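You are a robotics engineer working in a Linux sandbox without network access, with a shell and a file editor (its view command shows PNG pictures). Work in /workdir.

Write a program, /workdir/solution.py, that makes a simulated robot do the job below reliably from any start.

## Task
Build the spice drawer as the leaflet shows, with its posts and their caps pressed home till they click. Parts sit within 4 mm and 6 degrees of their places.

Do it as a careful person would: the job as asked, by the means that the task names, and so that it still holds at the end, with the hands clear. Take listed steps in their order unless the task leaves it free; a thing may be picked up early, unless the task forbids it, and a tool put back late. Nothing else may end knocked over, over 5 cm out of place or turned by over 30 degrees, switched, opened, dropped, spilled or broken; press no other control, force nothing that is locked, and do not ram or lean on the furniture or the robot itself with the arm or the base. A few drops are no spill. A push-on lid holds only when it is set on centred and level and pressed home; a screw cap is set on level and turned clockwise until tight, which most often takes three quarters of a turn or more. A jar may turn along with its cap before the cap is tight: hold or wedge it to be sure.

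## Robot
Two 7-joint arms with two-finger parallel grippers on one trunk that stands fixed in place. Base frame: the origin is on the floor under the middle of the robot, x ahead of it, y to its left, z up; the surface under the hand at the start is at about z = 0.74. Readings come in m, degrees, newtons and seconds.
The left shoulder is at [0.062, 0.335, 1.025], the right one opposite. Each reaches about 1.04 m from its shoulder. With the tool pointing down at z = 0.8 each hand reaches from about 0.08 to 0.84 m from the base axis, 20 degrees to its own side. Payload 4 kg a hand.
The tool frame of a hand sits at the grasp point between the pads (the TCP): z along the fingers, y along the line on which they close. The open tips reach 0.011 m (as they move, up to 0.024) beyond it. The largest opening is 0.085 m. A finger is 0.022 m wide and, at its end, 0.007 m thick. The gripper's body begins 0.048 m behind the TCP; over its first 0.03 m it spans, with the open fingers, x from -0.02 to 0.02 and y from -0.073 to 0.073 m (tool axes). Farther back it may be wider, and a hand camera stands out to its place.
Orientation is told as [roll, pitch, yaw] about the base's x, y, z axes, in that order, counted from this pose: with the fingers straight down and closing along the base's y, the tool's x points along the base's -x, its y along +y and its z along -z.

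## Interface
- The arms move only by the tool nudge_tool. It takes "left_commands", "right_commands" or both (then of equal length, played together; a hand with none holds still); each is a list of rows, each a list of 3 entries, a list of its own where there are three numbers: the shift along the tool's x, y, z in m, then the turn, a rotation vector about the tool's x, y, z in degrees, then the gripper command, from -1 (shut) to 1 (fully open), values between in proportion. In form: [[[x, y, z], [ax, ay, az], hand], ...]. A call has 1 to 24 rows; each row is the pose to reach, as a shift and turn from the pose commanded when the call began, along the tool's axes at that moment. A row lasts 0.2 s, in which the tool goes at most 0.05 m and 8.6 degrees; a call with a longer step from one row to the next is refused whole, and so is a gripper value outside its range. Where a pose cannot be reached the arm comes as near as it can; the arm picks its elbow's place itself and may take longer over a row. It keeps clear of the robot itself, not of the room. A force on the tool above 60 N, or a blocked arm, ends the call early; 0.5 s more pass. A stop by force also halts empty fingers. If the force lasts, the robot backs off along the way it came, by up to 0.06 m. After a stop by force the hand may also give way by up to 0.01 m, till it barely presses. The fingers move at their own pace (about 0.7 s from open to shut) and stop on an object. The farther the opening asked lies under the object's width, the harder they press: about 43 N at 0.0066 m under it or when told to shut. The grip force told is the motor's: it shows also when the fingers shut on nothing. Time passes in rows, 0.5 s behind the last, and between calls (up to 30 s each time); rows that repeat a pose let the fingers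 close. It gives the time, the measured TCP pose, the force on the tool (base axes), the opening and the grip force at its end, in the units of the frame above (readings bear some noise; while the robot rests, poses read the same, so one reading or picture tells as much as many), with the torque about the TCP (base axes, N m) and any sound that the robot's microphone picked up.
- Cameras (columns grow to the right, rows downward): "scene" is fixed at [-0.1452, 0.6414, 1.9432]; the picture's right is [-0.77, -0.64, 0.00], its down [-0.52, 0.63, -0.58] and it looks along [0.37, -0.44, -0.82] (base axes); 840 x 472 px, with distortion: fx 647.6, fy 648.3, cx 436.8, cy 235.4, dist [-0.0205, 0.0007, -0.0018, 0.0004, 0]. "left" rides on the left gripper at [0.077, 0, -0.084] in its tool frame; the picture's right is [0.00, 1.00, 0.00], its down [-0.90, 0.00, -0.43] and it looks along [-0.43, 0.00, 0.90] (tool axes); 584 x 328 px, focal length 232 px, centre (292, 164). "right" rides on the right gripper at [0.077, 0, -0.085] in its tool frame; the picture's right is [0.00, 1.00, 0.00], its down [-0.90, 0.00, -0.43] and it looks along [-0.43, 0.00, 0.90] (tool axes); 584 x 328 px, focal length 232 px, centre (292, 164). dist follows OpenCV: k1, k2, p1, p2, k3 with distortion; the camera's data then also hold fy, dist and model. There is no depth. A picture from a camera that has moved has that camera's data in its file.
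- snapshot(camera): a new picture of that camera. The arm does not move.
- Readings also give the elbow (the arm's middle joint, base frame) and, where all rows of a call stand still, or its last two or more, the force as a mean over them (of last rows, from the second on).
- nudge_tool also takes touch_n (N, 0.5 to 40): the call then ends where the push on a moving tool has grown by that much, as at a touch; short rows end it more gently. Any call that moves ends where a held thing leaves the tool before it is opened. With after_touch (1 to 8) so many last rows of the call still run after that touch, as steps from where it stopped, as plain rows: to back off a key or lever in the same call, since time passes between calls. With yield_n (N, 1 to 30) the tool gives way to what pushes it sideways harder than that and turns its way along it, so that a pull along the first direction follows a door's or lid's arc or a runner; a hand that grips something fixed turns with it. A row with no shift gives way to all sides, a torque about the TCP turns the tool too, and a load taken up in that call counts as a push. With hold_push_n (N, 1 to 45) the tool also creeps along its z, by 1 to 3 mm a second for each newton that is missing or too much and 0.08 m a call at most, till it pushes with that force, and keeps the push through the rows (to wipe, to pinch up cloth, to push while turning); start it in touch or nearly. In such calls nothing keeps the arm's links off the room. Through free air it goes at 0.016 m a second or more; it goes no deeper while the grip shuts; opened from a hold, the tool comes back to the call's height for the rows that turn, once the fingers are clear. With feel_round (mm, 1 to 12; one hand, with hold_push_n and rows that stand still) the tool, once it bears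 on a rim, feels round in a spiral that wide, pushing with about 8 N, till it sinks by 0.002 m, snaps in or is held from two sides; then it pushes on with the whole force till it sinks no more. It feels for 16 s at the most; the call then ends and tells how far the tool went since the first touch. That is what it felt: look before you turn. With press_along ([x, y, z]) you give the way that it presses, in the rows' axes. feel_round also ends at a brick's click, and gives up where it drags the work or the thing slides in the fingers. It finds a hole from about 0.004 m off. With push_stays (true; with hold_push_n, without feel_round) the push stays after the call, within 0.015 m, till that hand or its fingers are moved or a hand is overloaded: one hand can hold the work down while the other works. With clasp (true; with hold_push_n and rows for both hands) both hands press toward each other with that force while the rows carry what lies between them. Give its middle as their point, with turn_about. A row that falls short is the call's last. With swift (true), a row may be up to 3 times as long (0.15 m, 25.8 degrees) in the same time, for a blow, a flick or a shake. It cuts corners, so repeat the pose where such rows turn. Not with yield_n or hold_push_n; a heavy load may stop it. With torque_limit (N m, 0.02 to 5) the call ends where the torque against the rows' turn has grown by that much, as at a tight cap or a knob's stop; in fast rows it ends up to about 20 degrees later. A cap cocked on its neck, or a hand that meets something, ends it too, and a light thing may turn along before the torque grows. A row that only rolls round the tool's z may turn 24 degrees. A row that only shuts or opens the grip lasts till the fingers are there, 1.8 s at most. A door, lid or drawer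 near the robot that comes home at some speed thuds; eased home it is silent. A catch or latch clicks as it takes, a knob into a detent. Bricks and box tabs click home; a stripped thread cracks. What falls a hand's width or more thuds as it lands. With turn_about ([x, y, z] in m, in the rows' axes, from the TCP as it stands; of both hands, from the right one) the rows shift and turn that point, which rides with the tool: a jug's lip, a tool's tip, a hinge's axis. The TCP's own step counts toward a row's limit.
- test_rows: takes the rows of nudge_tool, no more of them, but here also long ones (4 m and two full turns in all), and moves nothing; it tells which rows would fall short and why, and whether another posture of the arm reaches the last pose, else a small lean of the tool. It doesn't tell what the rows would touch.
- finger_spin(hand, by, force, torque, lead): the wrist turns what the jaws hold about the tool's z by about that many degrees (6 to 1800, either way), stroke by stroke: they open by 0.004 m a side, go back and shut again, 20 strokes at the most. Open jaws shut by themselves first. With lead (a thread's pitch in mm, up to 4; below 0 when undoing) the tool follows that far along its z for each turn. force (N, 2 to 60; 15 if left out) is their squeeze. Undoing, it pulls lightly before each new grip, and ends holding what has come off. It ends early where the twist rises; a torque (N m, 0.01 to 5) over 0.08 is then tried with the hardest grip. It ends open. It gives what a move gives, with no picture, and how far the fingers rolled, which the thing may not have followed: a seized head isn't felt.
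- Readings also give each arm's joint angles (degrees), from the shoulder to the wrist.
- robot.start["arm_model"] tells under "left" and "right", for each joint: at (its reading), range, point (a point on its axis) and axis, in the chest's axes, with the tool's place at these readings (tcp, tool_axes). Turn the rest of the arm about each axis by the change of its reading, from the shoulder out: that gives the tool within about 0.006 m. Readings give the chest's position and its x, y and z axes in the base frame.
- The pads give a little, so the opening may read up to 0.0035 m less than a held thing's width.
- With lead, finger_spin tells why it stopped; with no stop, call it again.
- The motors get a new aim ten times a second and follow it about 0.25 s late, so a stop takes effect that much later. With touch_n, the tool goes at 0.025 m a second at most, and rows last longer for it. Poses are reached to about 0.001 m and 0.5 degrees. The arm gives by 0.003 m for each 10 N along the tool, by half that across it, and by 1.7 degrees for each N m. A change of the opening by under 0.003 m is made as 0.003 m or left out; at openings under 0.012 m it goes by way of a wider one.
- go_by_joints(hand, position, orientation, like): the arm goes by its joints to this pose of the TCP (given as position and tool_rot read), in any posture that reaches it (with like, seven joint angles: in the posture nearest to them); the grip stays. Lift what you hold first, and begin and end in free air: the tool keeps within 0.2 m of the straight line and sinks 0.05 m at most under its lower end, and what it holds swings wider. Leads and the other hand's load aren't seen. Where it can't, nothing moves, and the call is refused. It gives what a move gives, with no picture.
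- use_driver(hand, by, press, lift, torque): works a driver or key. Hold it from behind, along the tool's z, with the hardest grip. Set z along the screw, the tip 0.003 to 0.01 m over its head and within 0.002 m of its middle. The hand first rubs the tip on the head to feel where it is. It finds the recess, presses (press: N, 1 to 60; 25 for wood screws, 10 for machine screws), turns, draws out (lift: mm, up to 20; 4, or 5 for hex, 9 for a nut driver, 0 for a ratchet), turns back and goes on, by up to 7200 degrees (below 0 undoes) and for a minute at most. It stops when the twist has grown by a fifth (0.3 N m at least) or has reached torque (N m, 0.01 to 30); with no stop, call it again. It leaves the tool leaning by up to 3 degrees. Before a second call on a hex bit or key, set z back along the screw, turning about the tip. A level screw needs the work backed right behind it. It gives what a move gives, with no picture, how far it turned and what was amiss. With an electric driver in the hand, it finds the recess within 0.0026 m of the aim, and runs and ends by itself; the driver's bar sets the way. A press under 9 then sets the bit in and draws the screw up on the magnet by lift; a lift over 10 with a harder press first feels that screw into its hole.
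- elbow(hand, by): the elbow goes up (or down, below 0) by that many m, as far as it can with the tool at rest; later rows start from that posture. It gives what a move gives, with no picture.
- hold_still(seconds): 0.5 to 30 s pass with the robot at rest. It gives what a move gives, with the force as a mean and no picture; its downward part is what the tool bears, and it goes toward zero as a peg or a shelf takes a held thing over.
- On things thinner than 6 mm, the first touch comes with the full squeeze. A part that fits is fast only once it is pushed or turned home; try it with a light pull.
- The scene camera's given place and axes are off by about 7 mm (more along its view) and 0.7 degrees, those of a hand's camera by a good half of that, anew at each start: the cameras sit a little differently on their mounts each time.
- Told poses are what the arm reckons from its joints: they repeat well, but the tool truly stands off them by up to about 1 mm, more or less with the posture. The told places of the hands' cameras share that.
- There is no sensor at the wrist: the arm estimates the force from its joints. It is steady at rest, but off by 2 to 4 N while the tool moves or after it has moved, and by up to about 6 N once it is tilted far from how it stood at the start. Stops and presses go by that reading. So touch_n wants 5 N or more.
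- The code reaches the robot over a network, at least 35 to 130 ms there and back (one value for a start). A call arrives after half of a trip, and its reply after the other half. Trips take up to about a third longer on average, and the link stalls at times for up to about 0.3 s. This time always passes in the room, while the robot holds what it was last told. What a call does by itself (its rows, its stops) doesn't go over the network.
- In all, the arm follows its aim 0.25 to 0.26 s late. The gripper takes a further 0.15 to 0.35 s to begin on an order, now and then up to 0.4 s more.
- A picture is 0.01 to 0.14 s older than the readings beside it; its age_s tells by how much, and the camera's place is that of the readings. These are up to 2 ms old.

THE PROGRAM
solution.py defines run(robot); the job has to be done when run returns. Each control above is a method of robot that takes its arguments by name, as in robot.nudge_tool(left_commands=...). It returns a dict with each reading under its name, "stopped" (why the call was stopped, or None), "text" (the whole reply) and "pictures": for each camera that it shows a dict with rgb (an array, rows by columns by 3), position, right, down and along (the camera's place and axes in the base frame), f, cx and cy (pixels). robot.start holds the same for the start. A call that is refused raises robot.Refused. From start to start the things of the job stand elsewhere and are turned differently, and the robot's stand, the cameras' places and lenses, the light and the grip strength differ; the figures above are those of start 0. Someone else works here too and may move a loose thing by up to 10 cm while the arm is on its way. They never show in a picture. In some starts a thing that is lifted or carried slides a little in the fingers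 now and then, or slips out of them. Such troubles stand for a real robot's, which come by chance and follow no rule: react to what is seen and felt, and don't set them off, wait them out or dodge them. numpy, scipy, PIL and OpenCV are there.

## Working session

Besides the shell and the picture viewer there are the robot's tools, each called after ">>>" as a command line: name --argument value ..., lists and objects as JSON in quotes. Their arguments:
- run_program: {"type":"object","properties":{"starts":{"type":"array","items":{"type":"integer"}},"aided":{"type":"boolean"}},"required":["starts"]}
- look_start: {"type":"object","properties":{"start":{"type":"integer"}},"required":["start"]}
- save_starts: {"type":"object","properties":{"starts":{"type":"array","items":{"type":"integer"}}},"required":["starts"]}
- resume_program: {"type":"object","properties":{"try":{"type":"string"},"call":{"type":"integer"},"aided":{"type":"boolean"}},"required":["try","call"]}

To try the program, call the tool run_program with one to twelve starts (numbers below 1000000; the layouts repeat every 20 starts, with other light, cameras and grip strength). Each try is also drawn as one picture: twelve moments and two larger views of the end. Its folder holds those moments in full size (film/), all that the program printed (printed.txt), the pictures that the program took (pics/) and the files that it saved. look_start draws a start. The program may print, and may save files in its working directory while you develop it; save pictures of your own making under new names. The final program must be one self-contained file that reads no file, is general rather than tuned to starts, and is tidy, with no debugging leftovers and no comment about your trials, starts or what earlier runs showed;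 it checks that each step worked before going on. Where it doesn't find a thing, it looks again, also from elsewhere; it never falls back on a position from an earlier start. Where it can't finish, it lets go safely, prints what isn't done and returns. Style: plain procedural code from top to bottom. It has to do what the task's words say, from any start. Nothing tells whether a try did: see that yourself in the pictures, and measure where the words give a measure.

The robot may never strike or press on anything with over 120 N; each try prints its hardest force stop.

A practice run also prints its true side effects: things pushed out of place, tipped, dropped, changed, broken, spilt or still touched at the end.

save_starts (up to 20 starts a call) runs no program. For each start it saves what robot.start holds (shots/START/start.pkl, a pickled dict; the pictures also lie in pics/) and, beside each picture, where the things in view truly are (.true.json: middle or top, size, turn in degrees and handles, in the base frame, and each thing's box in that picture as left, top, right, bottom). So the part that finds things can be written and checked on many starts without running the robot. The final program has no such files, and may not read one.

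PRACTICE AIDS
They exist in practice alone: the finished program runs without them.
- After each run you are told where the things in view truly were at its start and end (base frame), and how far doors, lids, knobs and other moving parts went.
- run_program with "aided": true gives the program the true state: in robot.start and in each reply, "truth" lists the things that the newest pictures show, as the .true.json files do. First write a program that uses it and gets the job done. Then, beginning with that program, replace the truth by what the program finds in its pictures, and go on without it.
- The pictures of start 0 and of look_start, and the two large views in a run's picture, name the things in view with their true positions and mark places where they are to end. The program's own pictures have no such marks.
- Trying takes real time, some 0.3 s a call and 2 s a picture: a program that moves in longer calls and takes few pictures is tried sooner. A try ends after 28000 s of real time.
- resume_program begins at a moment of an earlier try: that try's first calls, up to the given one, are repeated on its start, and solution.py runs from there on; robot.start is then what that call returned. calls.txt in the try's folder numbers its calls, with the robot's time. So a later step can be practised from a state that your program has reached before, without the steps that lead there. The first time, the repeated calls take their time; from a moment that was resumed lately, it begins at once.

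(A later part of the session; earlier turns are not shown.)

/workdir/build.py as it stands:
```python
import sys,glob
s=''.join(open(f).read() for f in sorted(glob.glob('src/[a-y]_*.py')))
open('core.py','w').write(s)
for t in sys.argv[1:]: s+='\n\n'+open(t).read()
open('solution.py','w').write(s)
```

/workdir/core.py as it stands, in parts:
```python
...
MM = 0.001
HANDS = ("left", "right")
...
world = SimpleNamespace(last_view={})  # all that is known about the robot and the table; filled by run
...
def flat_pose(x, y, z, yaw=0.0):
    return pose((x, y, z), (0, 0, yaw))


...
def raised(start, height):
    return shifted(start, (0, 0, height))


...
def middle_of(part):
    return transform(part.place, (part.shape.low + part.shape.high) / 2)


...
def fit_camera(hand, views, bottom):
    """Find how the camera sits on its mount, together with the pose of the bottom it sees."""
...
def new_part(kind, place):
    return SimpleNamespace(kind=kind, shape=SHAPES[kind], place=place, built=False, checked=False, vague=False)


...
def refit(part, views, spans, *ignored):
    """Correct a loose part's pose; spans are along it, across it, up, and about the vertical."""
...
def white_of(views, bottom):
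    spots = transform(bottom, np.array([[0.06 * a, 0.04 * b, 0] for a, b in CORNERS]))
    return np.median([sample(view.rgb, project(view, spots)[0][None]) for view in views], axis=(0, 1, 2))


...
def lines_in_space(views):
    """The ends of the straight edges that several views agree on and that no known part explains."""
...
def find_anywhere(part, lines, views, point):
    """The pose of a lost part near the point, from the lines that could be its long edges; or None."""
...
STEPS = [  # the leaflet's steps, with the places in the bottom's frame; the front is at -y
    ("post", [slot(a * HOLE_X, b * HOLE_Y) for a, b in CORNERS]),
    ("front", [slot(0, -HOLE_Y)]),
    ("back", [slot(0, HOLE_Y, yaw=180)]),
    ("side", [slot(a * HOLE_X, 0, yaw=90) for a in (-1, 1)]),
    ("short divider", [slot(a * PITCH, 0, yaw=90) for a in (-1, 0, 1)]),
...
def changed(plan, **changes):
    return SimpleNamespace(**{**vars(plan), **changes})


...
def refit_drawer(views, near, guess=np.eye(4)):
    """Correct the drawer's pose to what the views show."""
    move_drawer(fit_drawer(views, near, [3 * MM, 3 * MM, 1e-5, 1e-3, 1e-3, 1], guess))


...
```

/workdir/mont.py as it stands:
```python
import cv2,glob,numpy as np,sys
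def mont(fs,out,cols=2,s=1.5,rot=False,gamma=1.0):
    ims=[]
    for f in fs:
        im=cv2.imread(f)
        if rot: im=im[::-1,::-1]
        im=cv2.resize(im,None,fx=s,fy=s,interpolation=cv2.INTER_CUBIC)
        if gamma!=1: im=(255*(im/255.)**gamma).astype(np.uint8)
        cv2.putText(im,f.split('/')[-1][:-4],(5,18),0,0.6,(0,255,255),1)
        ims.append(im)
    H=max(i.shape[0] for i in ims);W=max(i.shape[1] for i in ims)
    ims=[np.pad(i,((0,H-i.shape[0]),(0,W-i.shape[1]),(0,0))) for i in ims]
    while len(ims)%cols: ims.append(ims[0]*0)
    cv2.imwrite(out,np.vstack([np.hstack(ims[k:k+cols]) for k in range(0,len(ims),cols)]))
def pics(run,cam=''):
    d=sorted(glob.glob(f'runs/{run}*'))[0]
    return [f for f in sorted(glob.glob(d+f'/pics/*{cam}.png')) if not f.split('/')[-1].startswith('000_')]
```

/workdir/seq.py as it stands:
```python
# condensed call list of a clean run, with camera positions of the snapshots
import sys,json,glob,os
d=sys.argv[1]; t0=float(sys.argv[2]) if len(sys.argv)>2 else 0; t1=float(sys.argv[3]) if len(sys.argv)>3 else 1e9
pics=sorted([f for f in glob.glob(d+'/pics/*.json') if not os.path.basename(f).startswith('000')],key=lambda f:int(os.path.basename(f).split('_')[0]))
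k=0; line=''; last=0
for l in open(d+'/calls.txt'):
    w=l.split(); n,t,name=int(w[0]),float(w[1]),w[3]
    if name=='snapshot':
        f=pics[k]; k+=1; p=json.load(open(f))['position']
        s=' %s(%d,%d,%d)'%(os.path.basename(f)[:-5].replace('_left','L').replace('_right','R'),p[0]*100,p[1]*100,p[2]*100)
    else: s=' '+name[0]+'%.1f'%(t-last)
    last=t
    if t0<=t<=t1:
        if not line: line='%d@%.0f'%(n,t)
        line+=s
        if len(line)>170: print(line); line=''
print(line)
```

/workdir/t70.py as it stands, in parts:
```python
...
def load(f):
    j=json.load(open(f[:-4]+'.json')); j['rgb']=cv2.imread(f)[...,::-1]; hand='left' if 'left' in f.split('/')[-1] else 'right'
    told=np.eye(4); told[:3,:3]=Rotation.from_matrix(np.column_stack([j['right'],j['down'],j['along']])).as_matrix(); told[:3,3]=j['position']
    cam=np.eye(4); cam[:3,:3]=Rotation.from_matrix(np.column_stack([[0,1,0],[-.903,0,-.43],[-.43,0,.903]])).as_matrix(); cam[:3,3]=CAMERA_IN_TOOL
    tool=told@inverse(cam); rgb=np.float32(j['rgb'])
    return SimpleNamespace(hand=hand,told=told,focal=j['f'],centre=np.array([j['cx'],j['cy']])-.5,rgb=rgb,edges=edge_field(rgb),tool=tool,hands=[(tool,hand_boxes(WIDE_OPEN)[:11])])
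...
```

>>> resume_program --try "039_start345" --call 88 --aided true

```text
start 345: the program ran to its end; ended at 635 s after 214 calls; force stops 0; side effects: none; picture: runs/050_start345/film.png
truly, at the start (base frame, m): drawer bottom middle [0.659, 0.016, 0.751], turned 2.0 degrees; drawer front middle [0.615, 0.167, 0.777], turned 0.0 degrees; drawer back middle [0.615, 0.228, 0.777], turned -180.0 degrees; drawer side middle [0.695, -0.265, 0.777], turned 0.0 degrees; long rail middle [0.615, 0.335, 0.747], turned 0.0 degrees; short rail middle [0.451, 0.202, 0.747], turned -94.0 degrees; drawer side middle [0.695, -0.31, 0.777], turned 0.0 degrees; long rail middle [0.655, 0.472, 0.747], turned 1.0 degrees; short rail middle [0.439, -0.182, 0.747], turned -83.0 degrees; short divider middle [0.695, -0.355, 0.773], turned 0.0 degrees; short divider middle [0.695, -0.4, 0.773], turned 0.0 degrees; short divider middle [0.695, -0.445, 0.773], turned 0.0 degrees; long divider middle [0.615, 0.28, 0.773], turned 0.0 degrees; corner post middle [0.555, -0.27, 0.796], turned -90.0 degrees; corner post middle [0.555, -0.33, 0.796], turned -90.0 degrees; corner post middle [0.555, -0.39, 0.796], turned -90.0 degrees
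truly, at the end (base frame, m): drawer bottom middle [0.666, 0.047, 0.751], turned 1.0 degrees; drawer front middle [0.615, 0.166, 0.776], turned 0.0 degrees; drawer back middle [0.615, 0.228, 0.777], turned -180.0 degrees; drawer side middle [0.695, -0.265, 0.777], turned 0.0 degrees; long rail middle [0.615, 0.335, 0.747], turned 0.0 degrees; short rail middle [0.451, 0.202, 0.747], turned -94.0 degrees; drawer side middle [0.695, -0.31, 0.777], turned 0.0 degrees; long rail middle [0.655, 0.472, 0.747], turned 1.0 degrees; short rail middle [0.439, -0.182, 0.747], turned -83.0 degrees; short divider middle [0.695, -0.355, 0.773], turned 0.0 degrees; short divider middle [0.695, -0.4, 0.773], turned 0.0 degrees; short divider middle [0.695, -0.445, 0.773], turned 0.0 degrees; long divider middle [0.615, 0.28, 0.773], turned 0.0 degrees; corner post middle [0.555, -0.27, 0.796], turned -90.0 degrees; corner post middle [0.555, -0.33, 0.796], turned -90.0 degrees; corner post middle [0.555, -0.39, 0.796], turned -90.0 degrees
DONE 1
```

```bash
cd /workdir; cat $(ls -d runs/* | tail -1)/debug.txt | cut -c1-150
```

```text
 181.5 left True [ 1.2 -2.7  1.1]
 196.9 right True [-0.3 -0.2  1.4]
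 211.2 0 [10.1 -3.1  7. ] [-6.9 -0.7  2.2] ([0.634, 0.015, 0.751], 2.0, 0) ([0.656, 0.016, 0.751], 2.0, 0) False
 225.4 1 [11.7 -1.5  6.3] [-4.4 -0.4  1.1]  ([0.656, 0.016, 0.751], 2.0, 0) False
 239.0 2 [10.6 -1.3  7.3] [-5.9 -0.5  2.1]  ([0.657, 0.016, 0.751], 2.0, 0) False
 252.4 3 [11.9  0.5  8. ] [-4.4 -1.8  1. ]  ([0.656, 0.016, 0.751], 2.0, 0) False
 266.1 4 [10.6 -1.6  5.7] [-6.1  0.6  1.9] ([0.633, 0.016, 0.751], 2.0, 0) ([0.656, 0.016, 0.751], 2.0, 0) False
 280.4 5 [10.2 -1.4  6.3] [-4.3 -0.8  2.8]  ([0.656, 0.017, 0.751], 2.0, 0) False
 294.0 6 [ 9.4 -1.4  7.6] [-6.2 -1.3  1.2]  ([0.656, 0.017, 0.751], 2.0, 0) False
 307.6 7 [ 8.5 -0.5  7.7] [-5.8 -1.2  2.2]  ([0.656, 0.017, 0.751], 2.0, 0) False
 321.3 8 [10.  -1.4  4.7] [-5.2 -0.8  2.1] ([0.632, 0.016, 0.751], 2.0, 0) ([0.656, 0.017, 0.751], 2.0, 0) False
 334.8 9 [11.3 -1.9  7.3] [-7.   0.1  1.9]  ([0.656, 0.017, 0.751], 2.0, 0) False
 348.4 10 [ 8.7 -1.6  5.7] [-7.1 -0.1  2. ]  ([0.656, 0.017, 0.751], 2.0, 0) False
 362.1 11 [9.8 1.2 7. ] [-7.1 -1.6  2.1]  ([0.656, 0.017, 0.751], 2.0, 0) False
 375.8 12 [ 9.5 -2.1  6.6] [-5.7  0.1  1.8] ([0.632, 0.017, 0.751], 2.0, 0) ([0.657, 0.018, 0.751], 2.0, 0) False
 389.4 13 [10.  -1.7  6.4] [-6.1  0.   2.3]  ([0.656, 0.018, 0.751], 2.0, 0) False
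 403.0 14 [10.  -0.1  6. ] [-6.3 -2.3  2.2]  ([0.655, 0.018, 0.751], 2.0, 0) False
 416.6 15 [ 9.4 -1.4  6.1] [-6.3 -0.2  2.6]  ([0.656, 0.018, 0.751], 2.0, 0) False
 430.3 16 [10.7 -1.   6.5] [-5.   0.3 -0.2] ([0.633, 0.018, 0.751], 2.0, 0) ([0.657, 0.018, 0.751], 2.0, 0) False
 443.9 17 [ 9.2 -2.3  6.6] [-5.7 -0.8  1. ]  ([0.656, 0.018, 0.751], 2.0, 0) False
 457.5 18 [10.8 -1.   6.6] [-4.7 -0.5  0.3]  ([0.656, 0.019, 0.751], 2.0, 0) False
 471.0 19 [ 9.6 -0.7  6.8] [-4.9 -0.4  2.9]  ([0.656, 0.019, 0.751], 2.0, 0) False
 484.7 20 [11.  -0.7  6.1] [-6.8  0.4  2.6] ([0.632, 0.018, 0.751], 2.0, 0) ([0.656, 0.019, 0.751], 2.0, 0) False
 498.4 21 [10.3 -0.7  6.1] [-6.   0.   2.2]  ([0.656, 0.019, 0.751], 2.0, 0) False
 512.0 22 [10.2 -2.   4.7] [-5.1 -1.5  0.7]  ([0.656, 0.02, 0.751], 2.0, 0) False
 525.9 23 [10.6 -0.9  6.8] [-5.6 -0.8  1.5]  ([0.656, 0.02, 0.751], 2.0, 0) False
 539.5 24 [10.4 -0.9  6. ] [-6.  -1.   1.3] ([0.632, 0.02, 0.751], 2.0, 0) ([0.656, 0.02, 0.751], 2.0, 0) False
 553.2 25 [10.6 -1.   5.5] [-5.8 -0.7  2.1]  ([0.657, 0.021, 0.751], 2.0, 0) False
 566.8 26 [10.6  0.2  6.9] [-6.  -0.9  2. ]  ([0.656, 0.021, 0.751], 2.0, 0) False
 580.4 27 [10.9 -0.9  6.6] [-6.2  0.   2.4]  ([0.657, 0.022, 0.751], 2.0, 0) False
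 594.2 28 [ 9.6 -0.4  6.7] [-5.7 -0.7  1.1] ([0.633, 0.021, 0.751], 2.0, 0) ([0.656, 0.022, 0.751], 2.0, 0) False
 607.8 29 [10.3 -0.4  5.5] [-4.2 -1.1  3. ]  ([0.657, 0.023, 0.751], 2.0, 0) False
 621.5 30 [ 9.4 -0.6  6.7] [-5.8 -1.5  3. ]  ([0.656, 0.023, 0.751], 2.0, 0) False
 635.1 31 [10.5 -2.   6.2] [-1.3 -1.3  1.4]  ([0.666, 0.047, 0.751], 1.0, 0) False
 635.1 EVENT
```

```bash
cd /workdir; cat > ex8_t.py <<'E'
import numpy as np
from scipy.spatial.transform import Rotation as R
def pose(p=(0,0,0),t=(0,0,0)):
    m=np.eye(4); m[:3,:3]=R.from_rotvec(np.array(t,float),degrees=True).as_matrix(); m[:3,3]=p; return m
def meas(r):
    m=np.eye(4); m[:3,:3]=R.from_euler('xyz',r['right_tool_rot'],degrees=True).as_matrix()@np.diag([-1.,1,-1]); m[:3,3]=r['right_position']; return m
def run(robot):
    t0=meas(robot.start); aim=t0.copy(); c=pose((0.659,0.016,0.75)); now=np.zeros(4); log=[]
    def go(*goal,step=0.002,grip=-1):
        nonlocal aim,now
        goal=np.array(goal); n=int(min(24,max(np.linalg.norm(goal[:3]-now[:3])/(step+1e-5),abs(goal[3]-now[3])/0.6)+1)); rows=[]
        for s in np.arange(1,n+1)/n:
            q=now+(goal-now)*s; T=c@pose(q[:3],(0,0,q[3]))@np.linalg.inv(c)@t0; d=np.linalg.inv(aim)@T
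            rows.append([d[:3,3].tolist(),R.from_matrix(d[:3,:3]).as_rotvec(degrees=True).tolist(),grip])
        aim=T; now=goal
        r=robot.nudge_tool(right_commands=rows)
        bad=r['stopped'] or np.linalg.norm(r['right_force'])>20 or np.linalg.norm(meas(r)[:3,3]-T[:3,3])>0.012 or 'heard' in r['text'] or r['right_gripper_width']<0.022
        if bad: print('EVENT',np.round(goal,3),grip,r['stopped'],r['right_force'],r['right_position'],r['right_gripper_width'])
        return bad
    def truth():
        r=robot.snapshot(camera='scene')
        b=[t for t in r['truth'] if 'bottom' in t['name']][0]; return b['centre'],b['yaw'],b['tilt'],b['foot_top_z'],r['right_force']
    for i in range(N):
        yaw=YAW+rng.uniform(-1,1); y=Y+rng.uniform(-.002,.002)
        for x in (-.04,0):
            if go(now[0],now[1],LIFT,now[3]) or go(x,y,LIFT,yaw,step=STEP): print('cycle',i,log); return
            if i%20==0 and x: log.append(truth())
            if go(x,y,0,yaw) or go(x,y,0,yaw,grip=-0.2) or go(x,y,0,yaw): print('cycle',i,log); return
    print('no event',log)
E
cat > mk8.py <<'E'
import sys
open('solution.py','w').write('import numpy as np\nrng=np.random.default_rng(%s)\nYAW=%s\nY=%s\nN=%s\nLIFT=%s\nSTEP=%s\n'%tuple(sys.argv[1:7])+open('ex8_t.py').read())
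E
python3 mk8.py 1 0 0 50 0.006 0.004
```

```text
(no output)
```

>>> resume_program --try "041_start365" --call 136 --aided true

```text
start 365: the program crashed; ended at 268 s after 3 calls; force stops 0; side effects: sd post2 is still touched; picture: runs/051_start365/film.png
truly, at the start (base frame, m): drawer bottom middle [0.659, 0.016, 0.751], turned 2.0 degrees; drawer front middle [0.615, 0.168, 0.777], turned 0.0 degrees; drawer back middle [0.615, 0.228, 0.777], turned -180.0 degrees; drawer side middle [0.695, -0.265, 0.777], turned 0.0 degrees; long rail middle [0.615, 0.335, 0.747], turned 0.0 degrees; short rail middle [0.451, 0.202, 0.747], turned -94.0 degrees; drawer side middle [0.695, -0.31, 0.777], turned 0.0 degrees; long rail middle [0.655, 0.472, 0.747], turned 1.0 degrees; short rail middle [0.439, -0.182, 0.747], turned -83.0 degrees; short divider middle [0.695, -0.355, 0.773], turned 0.0 degrees; short divider middle [0.695, -0.4, 0.773], turned 0.0 degrees; short divider middle [0.695, -0.445, 0.773], turned 0.0 degrees; long divider middle [0.615, 0.28, 0.773], turned 0.0 degrees; corner post middle [0.555, -0.27, 0.796], turned -90.0 degrees; corner post middle [0.555, -0.33, 0.796], turned -90.0 degrees; corner post middle [0.555, -0.39, 0.796], turned -90.0 degrees
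truly, at the end (base frame, m): drawer bottom middle [0.625, 0.017, 0.752], turned 1.0 degrees; drawer front middle [0.615, 0.168, 0.777], turned 0.0 degrees; drawer back middle [0.615, 0.228, 0.777], turned -180.0 degrees; drawer side middle [0.695, -0.265, 0.777], turned 0.0 degrees; long rail middle [0.615, 0.335, 0.747], turned 0.0 degrees; short rail middle [0.451, 0.202, 0.747], turned -94.0 degrees; drawer side middle [0.695, -0.31, 0.777], turned 0.0 degrees; long rail middle [0.655, 0.472, 0.747], turned 1.0 degrees; short rail middle [0.439, -0.182, 0.747], turned -83.0 degrees; short divider middle [0.695, -0.355, 0.773], turned 0.0 degrees; short divider middle [0.695, -0.4, 0.773], turned 0.0 degrees; short divider middle [0.695, -0.445, 0.773], turned 0.0 degrees; long divider middle [0.615, 0.28, 0.773], turned 0.0 degrees; corner post middle [0.555, -0.27, 0.796], turned -90.0 degrees; corner post middle [0.555, -0.33, 0.796], turned -90.0 degrees; corner post middle [0.762, -0.066, 0.8], turned -179.0 degrees
Traceback (most recent call last):
  File "solution.py", line 34, in run
    if i%20==0 and x: log.append(truth())
                                 ~~~~~^^
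  File "solution.py", line 29, in truth
    b=[t for t in r['truth'] if 'bottom' in t['name']][0]; return b['centre'],b['yaw'],b['tilt'],b['foot_top_z'],r['right_force']
                                                                                                                 ~^^^^^^^^^^^^^^^
KeyError: 'right_force'
```

```bash
cd /workdir && sed -i "s/,r\['right_force'\]$//" ex8_t.py && python3 mk8.py 1 0 0 50 0.008 0.004
```

```text
(no output)
```

>>> resume_program --try "041_start365" --call 136 --aided true

```text
start 365: the program ran to its end; ended at 273 s after 6 calls; force stops 0; side effects: none; picture: runs/052_start365/film.png
truly, at the start (base frame, m): drawer bottom middle [0.659, 0.016, 0.751], turned 2.0 degrees; drawer front middle [0.615, 0.168, 0.777], turned 0.0 degrees; drawer back middle [0.615, 0.228, 0.777], turned -180.0 degrees; drawer side middle [0.695, -0.265, 0.777], turned 0.0 degrees; long rail middle [0.615, 0.335, 0.747], turned 0.0 degrees; short rail middle [0.451, 0.202, 0.747], turned -94.0 degrees; drawer side middle [0.695, -0.31, 0.777], turned 0.0 degrees; long rail middle [0.655, 0.472, 0.747], turned 1.0 degrees; short rail middle [0.439, -0.182, 0.747], turned -83.0 degrees; short divider middle [0.695, -0.355, 0.773], turned 0.0 degrees; short divider middle [0.695, -0.4, 0.773], turned 0.0 degrees; short divider middle [0.695, -0.445, 0.773], turned 0.0 degrees; long divider middle [0.615, 0.28, 0.773], turned 0.0 degrees; corner post middle [0.555, -0.27, 0.796], turned -90.0 degrees; corner post middle [0.555, -0.33, 0.796], turned -90.0 degrees; corner post middle [0.555, -0.39, 0.796], turned -90.0 degrees
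truly, at the end (base frame, m): drawer bottom middle [0.568, 0.012, 0.751], turned 3.0 degrees; drawer front middle [0.615, 0.168, 0.777], turned 0.0 degrees; drawer back middle [0.615, 0.228, 0.777], turned -180.0 degrees; drawer side middle [0.695, -0.265, 0.777], turned 0.0 degrees; long rail middle [0.615, 0.335, 0.747], turned 0.0 degrees; short rail middle [0.451, 0.202, 0.747], turned -94.0 degrees; drawer side middle [0.695, -0.31, 0.777], turned 0.0 degrees; long rail middle [0.655, 0.472, 0.747], turned 1.0 degrees; short rail middle [0.439, -0.182, 0.747], turned -83.0 degrees; short divider middle [0.695, -0.355, 0.773], turned 0.0 degrees; short divider middle [0.695, -0.4, 0.773], turned 0.0 degrees; short divider middle [0.695, -0.445, 0.773], turned 0.0 degrees; long divider middle [0.615, 0.28, 0.773], turned 0.0 degrees; corner post middle [0.555, -0.27, 0.796], turned -90.0 degrees; corner post middle [0.555, -0.33, 0.796], turned -90.0 degrees; corner post middle [0.708, -0.067, 0.799], turned -177.0 degrees
EVENT [-0.04   0.002  0.     0.024] -1 None [0.5, -1.5, -0.3] [0.7575, -0.0642, 0.8415] 0.0
cycle 0 [([0.624, 0.019, 0.752], 1.0, 1, [0.742, 0.763])]
```

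```bash
cd /workdir; python3 seq.py runs/041_start370 700 1330
```

```text
408@700 g1.9 g2.2 457R(60,-13,102) 458L(39,10,106) n1.4 460R(60,-13,101) 461L(39,10,106) n1.0 n1.4 464R(60,-13,99) 465L(39,10,106) n5.6 n1.6 469R(60,-13,91) 470L(39,10,106)
423@716 n1.5 n1.7 473R(60,-13,102) 474L(39,10,106) g2.4 g1.9 g1.5 n1.1 g1.1 480R(64,-13,105) g1.4 482R(64,-21,103) n4.3 484R(64,-21,94) n0.9 n2.3 n1.2 n1.2 n2.0 g1.8 g1.9 g2.4
445@747 g1.8 494R(58,13,103) 495L(39,37,106) n1.2 497R(58,13,102) 498L(39,37,106) n0.9 n1.2 501R(58,13,101) 502L(39,37,106) n5.6 n1.7 506R(58,13,92) 507L(39,37,106) n1.4 n1.7
461@762 510R(58,13,103) 511L(39,37,106) g1.8 g2.2 n1.9 g1.7 g2.0 g2.0 518R(66,-38,103) g1.5 520R(66,-30,101) n4.1 522R(66,-30,92) n1.0 n2.4 n1.2 n1.4 n2.1 g1.5 g1.5 g2.6 g2.6
483@796 532R(60,-6,101) 533L(39,17,103) n2.4 536R(60,-6,97) 537L(39,17,103) n1.1 n1.3 540R(60,-6,96) 541L(39,17,103) n1.4 543R(60,-6,95) 544L(39,17,103) n4.4 546R(60,-6,90)
497@808 547L(39,17,103) n1.4 n1.8 550R(60,-6,101) 551L(39,17,103) g2.8 g2.0 n1.4 g1.7 g1.7 g1.8 558R(66,-47,103) g1.3 560R(66,-39,101) n4.0 562R(66,-39,92) n0.9 n2.4 n1.2 n1.2
517@837 n2.0 g2.0 g1.9 g2.5 g2.3 573R(60,0,101) 574L(39,24,103) n2.4 576R(60,0,97) 577L(39,24,103) n1.0 n1.4 580R(60,0,96) 581L(39,24,103) n1.4 583R(60,0,95) 584L(39,24,103)
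534@857 n4.4 586R(60,0,90) 587L(39,24,103) n1.4 n1.8 590R(60,0,101) 591L(39,24,103) g2.5 g2.0 n1.0 g1.7 g1.8 g1.8 598R(64,-43,104) g1.6 600R(64,-34,102) n4.2 602R(64,-35,93)
552@879 n0.9 n2.4 n1.2 n1.4 n2.0 g1.8 g1.7 g1.6 g2.3 g1.9 614R(58,6,102) 615L(39,30,103) n2.4 617R(58,6,98) 618L(39,30,103) n1.3 n1.3 621R(58,6,97) 622L(39,30,103) n1.4 624R(58,6,96)
573@903 625L(39,30,103) n1.7 g1.9 g1.9 n1.0 n1.4 g2.8 g2.9 g3.1 g3.1 n0.8 g2.3 g2.6 g1.9 639L(53,6,105) g1.8 641L(53,-4,103) g1.7 643L(62,0,103) g1.9 646L(62,11,104) g2.4 648L(53,17,104)
596@941 g2.0 650L(43,11,104) g3.6 g3.7 653L(44,0,104) n20.1 g3.4 656L(53,6,105) g2.2 658L(53,-4,103) g2.0 660L(62,0,103) g1.8 662L(62,11,104) g2.4 664L(53,17,104) g2.0 666L(43,11,104)
614@986 g3.6 g3.6 670L(43,0,104) n30.2 g2.0 g1.9 g1.8 675L(57,11,100) g1.3 677L(57,3,98) n2.3 679L(57,4,94) n0.9 n1.4 n1.2 n1.8 n1.1 n1.4 g2.8 g3.7 g3.8 n1.8 g2.2 g2.7 g1.8
639@1057 694L(49,3,105) g1.9 696L(49,-7,103) g1.6 698L(59,-2,104) g2.0 700L(59,8,104) g2.3 702L(50,14,104) g1.7 704L(40,8,104) g3.3 706L(40,-2,103) n15.5 g2.1 709L(53,3,105)
655@1090 g1.9 711L(53,-7,104) g1.8 713L(62,-2,104) g1.8 715L(62,8,104) g2.4 718L(53,14,104) g2.5 720L(43,8,104) g2.6 g2.5 g3.5 724L(43,-2,103) g17.8 g2.5 g1.9 n1.8 g2.4 g2.8
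675@1138 g1.9 732R(51,0,106) g2.4 734R(51,-10,104) g2.8 736R(61,-5,104) g2.9 738R(61,5,104) g1.9 740R(51,11,104) g2.6 742R(42,5,104) g5.3 745R(42,-5,104) g20.2 g2.2 g1.6 n0.8
693@1185 g2.8 g2.5 752L(51,17,105) g2.0 754L(51,6,103) g1.6 756L(61,12,104) g1.8 758L(61,23,104) g2.2 760L(51,28,104) g2.3 762L(42,23,104) g3.3 g2.7 765L(42,12,104) g20.3 g2.1
711@1227 n0.8 g2.8 g2.6 g2.2 773R(67,0,106) g2.1 775R(67,-10,104) g3.5 777R(77,-5,104) g3.2 779R(75,2,104) g2.0 781R(68,11,104) g3.1 783R(58,5,104) g2.7 785R(58,-5,104) n23.7
729@1278 g2.7 g2.4 g3.5 g2.6 791R(56,6,104) g2.0 g3.0 g2.6 n0.8 g2.7 g2.5 g1.7 800L(64,2,105) g2.0 802L(64,-8,103) g2.2 g2.3 805L(74,-2,103) g2.1 807L(74,8,104) g2.2 g2.4 810L(64,13,104)
752@1319 g2.8 g2.7 g3.2 g1.9 g2.4 816L(55,8,104)
```

```bash
cd /workdir && python3 -c "
from mont import mont
d='runs/041_start370/pics/'
mont([d+x+'.png' for x in '621_right 622_left 624_right 625_left 639_left 643_left 677_left 694_left'.split()],'o.png',2,1.2)"
```

```text
(no output)
```

View /workdir/o.png

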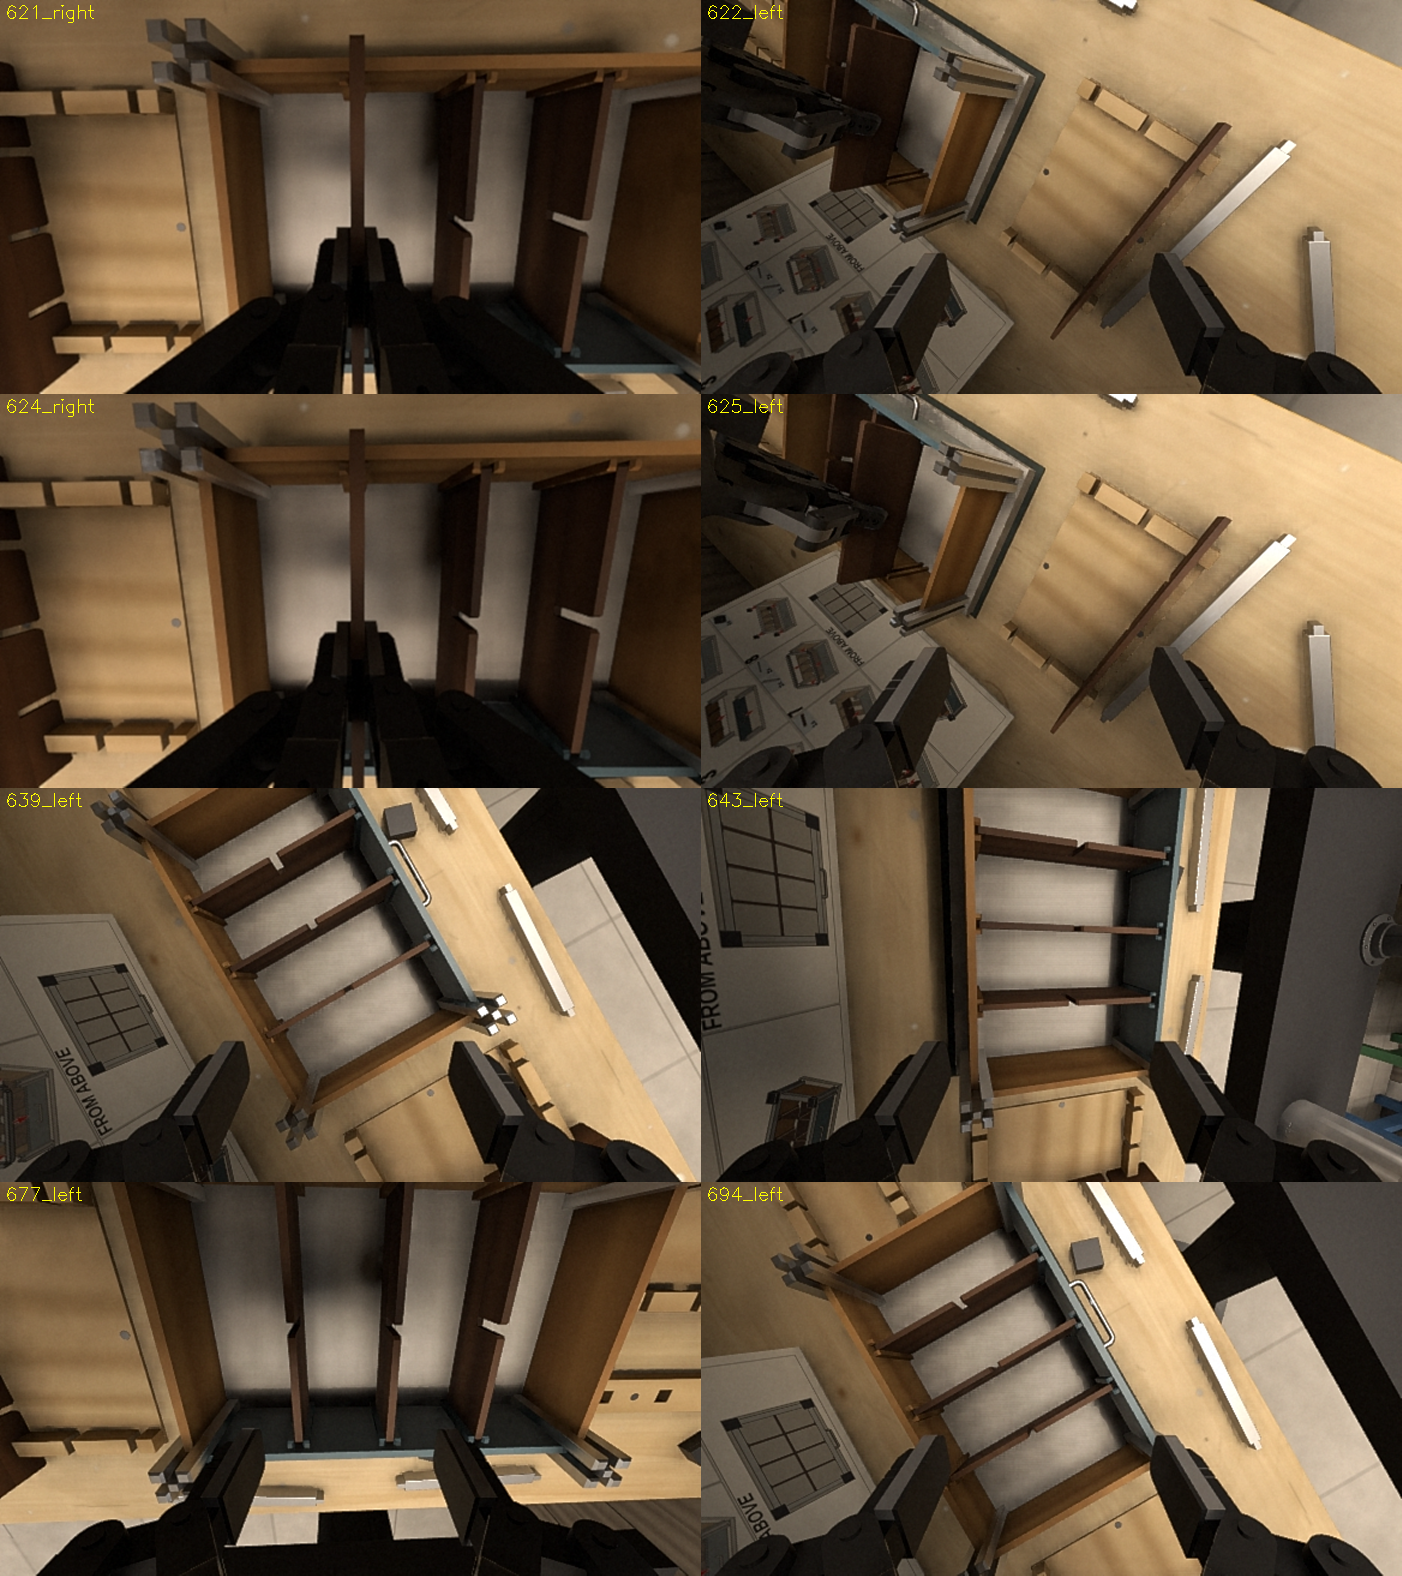

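```bash
cd /workdir && cat > t74.py <<'E'
from t70 import *
import time
np.set_printoptions(precision=3,suppress=True,linewidth=200)
d='runs/041_start370/pics/'
world.reading={'time':0}; world.white={}; world.finds=[]; world.troubles=1; world.clicked=False; world.held=None; world.fixed=[]
F=sorted(glob.glob(d+'*.png'),key=lambda f:int(f.split('/')[-1].split('_')[0]))
num=lambda f:int(f.split('/')[-1].split('_')[0])
bottom=flat_pose(0.535,0,0.759,-90)
for h in HANDS:
    V=[load(f) for f in F if h in f and num(f)>0][:15]
    b,s=fit_camera(h,V[:7],bottom); b,s=fit_camera(h,V,b); world.white[h]=white_of(V[:7],b); print(h,s,b[:3,3])
bottom=b; world.site=bottom
world.parts=[changed(new_part('bottom',bottom),built=True)]
for kind,places in STEPS[:5]:
    for place in places:
        if kind=='short divider' and (bottom@place)[1,3]>0.03: seat=place; continue
        p=new_part(kind,bottom@place); p.built=True; p.slot=place; p.checked=True; world.parts.append(p)
world.parts.append(new_part('long divider',flat_pose(0.515,0.33,0.744,0)))
import pickle; pickle.dump(({k:v for k,v in vars(world).items() if k!='robot'},seat),open('w370.pkl','wb'))
for lo,hi in ((639,653),(656,670),(694,706)):
    V=[load(f) for f in F if lo<=num(f)<=hi]
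    refit_drawer(V,bottom)
    part=new_part('short divider',raised(bottom@seat,0.04))
    lines=lines_in_space(V); print(len(lines),'lines',[np.round(np.array(l).ravel(),3).tolist() for l in lines if np.linalg.norm((l[0]+l[1])[:2]/2-[.535,.065])<0.05])
    print(find_anywhere(part,lines,V,middle_of(part)))
    r=refit(new_part('short divider',bottom@seat),V,np.array([4,1,4,1])*MM); print('seat',r.share,r.count,r.place[:3,3])
E
python3 build.py dbg.py; python3 t74.py
```

```text
left 0.9648300117233294 [0.535 0.001 0.759]
right 0.9140670982931136 [0.535 0.001 0.759]
   0.0   drawer left 0.677 7410 [ 0.345  0.381 -0.001] [-0.     0.     0.075]
1158 lines [[0.484, 0.068, 0.817, 0.532, 0.068, 0.816], [0.541, 0.068, 0.816, 0.58, 0.069, 0.817], [0.532, 0.063, 0.815, 0.485, 0.063, 0.816], [0.532, 0.069, 0.816, 0.456, 0.068, 0.815], [0.58, 0.063, 0.816, 0.544, 0.063, 0.817], [0.491, 0.063, 0.818, 0.53, 0.064, 0.814], [0.612, 0.069, 0.816, 0.542, 0.069, 0.816], [0.47, 0.063, 0.819, 0.505, 0.064, 0.815], [0.541, 0.068, 0.815, 0.597, 0.068, 0.814], [0.482, 0.068, 0.811, 0.533, 0.068, 0.814], [0.503, 0.073, 0.798, 0.48, 0.074, 0.795], [0.532, 0.081, 0.876, 0.546, 0.082, 0.875], [0.554, 0.036, 0.878, 0.541, 0.036, 0.878], [0.583, 0.062, 0.919, 0.581, 0.058, 0.928], [0.538, 0.065, 0.828, 0.528, 0.069, 0.815], [0.576, 0.085, 0.907, 0.571, 0.088, 0.922], [0.573, 0.036, 0.923, 0.573, 0.033, 0.934], [0.499, 0.068, 0.906, 0.52, 0.068, 0.907], [0.5, 0.085, 0.93, 0.496, 0.091, 0.936], [0.514, 0.071, 0.927, 0.517, 0.069, 0.94], [0.58, 0.065, 0.912, 0.576, 0.054, 0.936], [0.507, 0.031, 0.94, 0.517, 0.031, 0.94], [0.508, 0.099, 0.92, 0.508, 0.115, 0.919], [0.533, 0.082, 0.922, 0.547, 0.122, 0.939]]
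   0.0   candidate short divider 0.148 0.503 [0.535 0.034 0.818] [-0.039  0.997  0.063]
   0.0   candidate short divider 0.154 0.543 [ 0.535 -0.03   0.82 ] [-0.     0.982  0.187]
   0.0   candidate short divider 0.15 0.525 [ 0.535 -0.03   0.822] [0.01  0.997 0.081]
   0.0   candidate short divider 0.07 0.619 [0.445 0.043 0.81 ] [-0.003  0.319 -0.948]
None
seat 0.8008298755186722 723 [0.536 0.066 0.759]
   0.0   drawer left 0.714 6747 [-0.149 -0.052  0.   ] [-0.     0.     0.012]
1209 lines [[0.514, 0.069, 0.816, 0.53, 0.069, 0.816], [0.561, 0.064, 0.816, 0.545, 0.063, 0.817], [0.531, 0.063, 0.815, 0.484, 0.063, 0.816], [0.579, 0.064, 0.816, 0.564, 0.064, 0.816], [0.528, 0.068, 0.816, 0.457, 0.069, 0.817], [0.542, 0.069, 0.816, 0.6, 0.069, 0.816], [0.532, 0.068, 0.816, 0.462, 0.07, 0.815], [0.536, 0.064, 0.814, 0.584, 0.063, 0.817], [0.483, 0.068, 0.813, 0.595, 0.069, 0.82], [0.605, 0.07, 0.819, 0.564, 0.068, 0.816], [0.464, 0.062, 0.822, 0.53, 0.063, 0.815], [0.496, 0.062, 0.812, 0.511, 0.063, 0.813], [0.519, 0.042, 0.901, 0.543, 0.042, 0.902], [0.566, 0.07, 0.813, 0.55, 0.071, 0.809], [0.526, 0.086, 0.897, 0.541, 0.085, 0.895], [0.544, 0.088, 0.902, 0.532, 0.088, 0.902], [0.531, 0.081, 0.875, 0.562, 0.082, 0.875], [0.537, 0.066, 0.798, 0.536, 0.066, 0.83], [0.57, 0.059, 0.833, 0.591, 0.059, 0.833], [0.571, 0.091, 0.923, 0.568, 0.093, 0.934], [0.505, 0.092, 0.939, 0.507, 0.082, 0.936], [0.573, 0.036, 0.923, 0.574, 0.032, 0.937], [0.559, 0.038, 0.897, 0.576, 0.035, 0.876], [0.506, 0.094, 0.926, 0.526, 0.094, 0.927], [0.556, 0.114, 0.923, 0.555, 0.102, 0.922]]
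   0.0   candidate short divider 0.159 0.561 [ 0.535 -0.03   0.82 ] [-0.004  0.982  0.189]
   0.0   candidate short divider 0.11 0.459 [0.536 0.103 0.8  ] [-0.007 -0.981  0.194]
   0.0   candidate short divider 0.162 0.51 [0.535 0.034 0.818] [-0.05   0.997  0.055]
   0.0   candidate short divider 0.069 0.635 [0.445 0.04  0.81 ] [-0.002  0.317 -0.948]
[[ 0.999  0.049  0.006  0.535]
 [ 0.003  0.055 -0.998  0.063]
 [-0.05   0.997  0.055  0.816]
 [ 0.     0.     0.     1.   ]]
seat 0.8551724137931035 725 [0.536 0.066 0.759]
   0.0   drawer left 0.637 7699 [ 0.281 -0.231 -0.003] [ 0.    -0.    -0.011]
1053 lines [[0.533, 0.068, 0.815, 0.498, 0.068, 0.816], [0.458, 0.063, 0.816, 0.533, 0.063, 0.816], [0.574, 0.068, 0.815, 0.542, 0.068, 0.816], [0.488, 0.062, 0.817, 0.537, 0.064, 0.813], [0.61, 0.063, 0.816, 0.54, 0.063, 0.815], [0.474, 0.068, 0.811, 0.533, 0.068, 0.814], [0.542, 0.068, 0.813, 0.596, 0.068, 0.812], [0.46, 0.067, 0.809, 0.515, 0.068, 0.811], [0.499, 0.067, 0.804, 0.48, 0.067, 0.809], [0.531, 0.059, 0.776, 0.554, 0.059, 0.776], [0.508, 0.048, 0.906, 0.518, 0.045, 0.92], [0.519, 0.064, 0.923, 0.515, 0.058, 0.916], [0.528, 0.077, 0.937, 0.519, 0.064, 0.923], [0.553, 0.06, 0.917, 0.549, 0.064, 0.926], [0.537, 0.061, 0.793, 0.536, 0.064, 0.824], [0.528, 0.072, 0.929, 0.507, 0.065, 0.934], [0.573, 0.051, 0.908, 0.588, 0.053, 0.88], [0.483, 0.076, 0.926, 0.503, 0.076, 0.926], [0.506, 0.068, 0.866, 0.491, 0.068, 0.869], [0.566, 0.025, 0.92, 0.553, 0.03, 0.934], [0.566, 0.06, 0.9, 0.551, 0.079, 0.924], [0.502, 0.034, 0.893, 0.511, 0.03, 0.888], [0.558, 0.08, 0.92, 0.578, 0.073, 0.896]]
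   0.0   candidate short divider 0.13 0.52 [0.536 0.075 0.788] [0.002 0.334 0.943]
   0.0   candidate short divider 0.109 0.482 [0.535 0.095 0.829] [ 0.001  0.874 -0.486]
   0.0   candidate short divider 0.024 0.446 [0.275 0.003 0.756] [-0.007  0.76   0.65 ]
   0.0   candidate short divider 0.025 0.474 [0.275 0.003 0.755] [-0.007  0.783  0.621]
None
seat 0.8180494905385735 687 [0.536 0.065 0.758]
```

```bash
cd /workdir; cat lg.py; cat inj.py; cat fc.py | head -40
```

```text
import pickle,glob,time,sys
from core import *
from off import draw,tile,tpose,layout_truth
np.set_printoptions(precision=2,suppress=True,linewidth=170)
def load(d):
    D=pickle.load(open(d+'/log.pkl','rb'))
    for f in sorted(glob.glob(d+'/log_*.pkl')): D['log']+=pickle.load(open(f,'rb'))
    world.camera_fix=D['fix']; world.white=D['white']
    world.arms={h:arm_geometry(D['start'],h) for h in HANDS}
    return D
def view_of(D,i):
    e=D['log'][i]; world.reading=e['read']
    pic={**e['pic'],'rgb':cv2.imdecode(e['pic']['rgb'],1)}
    v=make_view(e['hand'],pic); v.e=e
    world.parts=[]
    for k,p,b in e['parts']:
        q=new_part(k,p); q.built=b; world.parts.append(q)
    return v
def overlay(v,s=3,held=True):
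    b=[(p.shape,p.place) for p in world.parts if p.built]
    h=v.e['held']; hb=[]
    if h and h[1]==v.hand: hb=[(SHAPES[h[0]],v.tool@inverse(h[2]))]
    im=draw(v,b,s,[(p,sh.boxes) for sh,p in hb])
    if hb: im=draw(v,hb,s,(),(0,0,255),im)
    return im
def at(D,t):
    return int(np.argmin([abs(e['read']['time']-t) for e in D['log']]))
def pair(D,t):
    ii=[i for i,e in enumerate(D['log']) if abs(e['read']['time']-t)<0.06]
    return pair_at(D,ii[0])
def pair_at(D,i):
    side=view_of(D,i+1); own=view_of(D,i)
    k,h,g=own.e['held']; place=own.tool@inverse(g)
    part=min(loose(k),key=lambda p:np.linalg.norm(p.place[:3,3]-place[:3,3])); part.place=place
    plan=SimpleNamespace(hand=h,grasp=SimpleNamespace(tool=g.copy()))
    near=flat_pose(*place[:3,3],yaw_of(place))
    refit_drawer(own,near); side.told=inverse(fit_drawer(side,near,[3*MM,3*MM,MM,.1,.1,1]))@side.told
    return part,plan,own,side
# practice harness: lets go of carried parts at random moments
class Proxy(Proxy):
    def go_by_joints(s,**k):
        call=super().__getattr__; h=k['hand']
        if 'rng' not in vars(s):
            s.rng=np.random.default_rng(int(abs(s.start['left_position'][0]*1e4+s.start['right_position'][1]*1e6))+SEED)
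            s.when=set(s.rng.choice(20,NDROP,replace=False,p=np.array(WEIGHTS)/sum(WEIGHTS))+1); s.plan=None
        n=len(built())
        if holds(h) and n in s.when and not world.troubles and s.rng.uniform()<0.55:
            s.when.discard(n)
            goal=np.eye(4); goal[:3,:3]=Rotation.from_euler('xyz',k['orientation'],degrees=True).as_matrix()@TOOL_AT_ZERO; goal[:3,3]=k['position']
            line=line_to(world.aim[h],goal,0.02); line=line[:max(1,int(s.rng.uniform()*len(line)+0.5))][:22]
            rows=[[st[:3,3].tolist(),turn_of(st).tolist(),-1] for st in (inverse(world.aim[h])@g for g in line)]
            r=call('nudge_tool')(**{h+'_commands':rows})
            if not r['stopped']:
                call('nudge_tool')(**{h+'_commands':[[[0,0,0],[0,0,0],min(1,2*(opening_of(h)+0.012)/WIDE_OPEN-1)]]})
                r=call('nudge_tool')(**{h+'_commands':[[[0,0,0],[0,0,0],-1]]})
                debug('NOTE INJECT',world.held.part.kind,r[h+'_position'])
            return {**r,'stopped':'injected'}
        return call('go_by_joints')(**k)
SEED=1; NDROP=4; WEIGHTS=[1]*16+[0.6]*4
# finder cases: (name, run, first, last, kind, point, extra known, truth centre, truth tilt)
from lg import *
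from off import KIND
import core
def truth_of(D,a,b,kind,c):
    T=[t for e in D['log'][a:b] for t in e['truth'] or [] if KIND.get(t['name'],t['name'])==kind]
    return min(T,key=lambda t:np.linalg.norm(np.array(t['centre'])-c),default=None)
def old_cases():
    from dr import drops
    rows={(t,n):(k,r) for f in('fa.pkl','fb.pkl') for t,n,k,e,r in pickle.load(open(f,'rb')) if t=='P'}
    C=[]
    for name,D,n in drops():
        if name[-1]=='0': known=[]
        k,r=rows['P',name]; c=middle_of(new_part(k,r.place)); t=truth_of(D,n['first'],n['last'],k,c)
        ok=t is not None and np.linalg.norm(c-t['centre'])<0.03
        C.append((name,'runs/018_start'+name[:2],n['first'],n['last'],k,n['at'][:3,3],list(known),np.array(t['centre']) if ok else c,t['tilt'] if ok else None)); known.append((k,r.place))
    D=load('runs/020_start69')
    for a in (0,14,21,28,35,42):
        t=truth_of(D,a,a+7,'short divider',np.array([.7,-.19,.75]))
        C.append(('69.%d'%a,'runs/020_start69',a,a+7,'short divider',np.array(t['centre']),[],np.array(t['centre']),t['tilt']))
    return C
if __name__=='__main__':
    if sys.argv[1]=='make': pickle.dump(old_cases(),open('fcases.pkl','wb')); sys.exit()
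    C=pickle.load(open('fcases.pkl','rb')); half=int(sys.argv[1]); last=None; Q=[]
    core.debug=lambda *w: Q.append(w[2]) if 'candidate' in w[0] else None
    world.troubles=0; world.finds=[]; world.held=None
    for i,(name,run,a,b,kind,point,known,c,tilt) in enumerate(C):
        if (i%2!=half if not sys.argv[2:] else not any(name.startswith(s) for s in sys.argv[2:])): continue
        if run!=last: D=load(run); last=run
        V=[view_of(D,j) for j in range(a,b)]
        world.parts+=[new_part(*k) for k in known]; Q.clear(); t=time.time()
        U=V; p=find_anywhere(new_part(kind,pose(point)),lines_in_space(U),U,point)
        if p is None: print(name,kind,'NONE',np.round(Q,2),flush=True); continue
        q=new_part(kind,p); e=np.linalg.norm(middle_of(q)-c)*1e3; ti=np.degrees(np.arccos(np.clip(p[2,2],-1,1)))
        bad=e>4 or tilt is not None and abs(ti-tilt)>4 and kind!='post'
        q1=max(Q); world.parts.append(q); Q.clear(); U=V; gh=find_anywhere(new_part(kind,pose(point)),lines_in_space(U),U,point)
        print('%-6s %-13s err %5.1f tilt %3.0f/%s q %.2f neg %.2f %.0fs'%(name,kind,e,ti,tilt,q1,max(Q,default=0),time.time()-t),"BAD" if bad else "","" if gh is None else ("GHOST",middle_of(new_part(kind,gh)),gh[2,:3],c),flush=True)
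```

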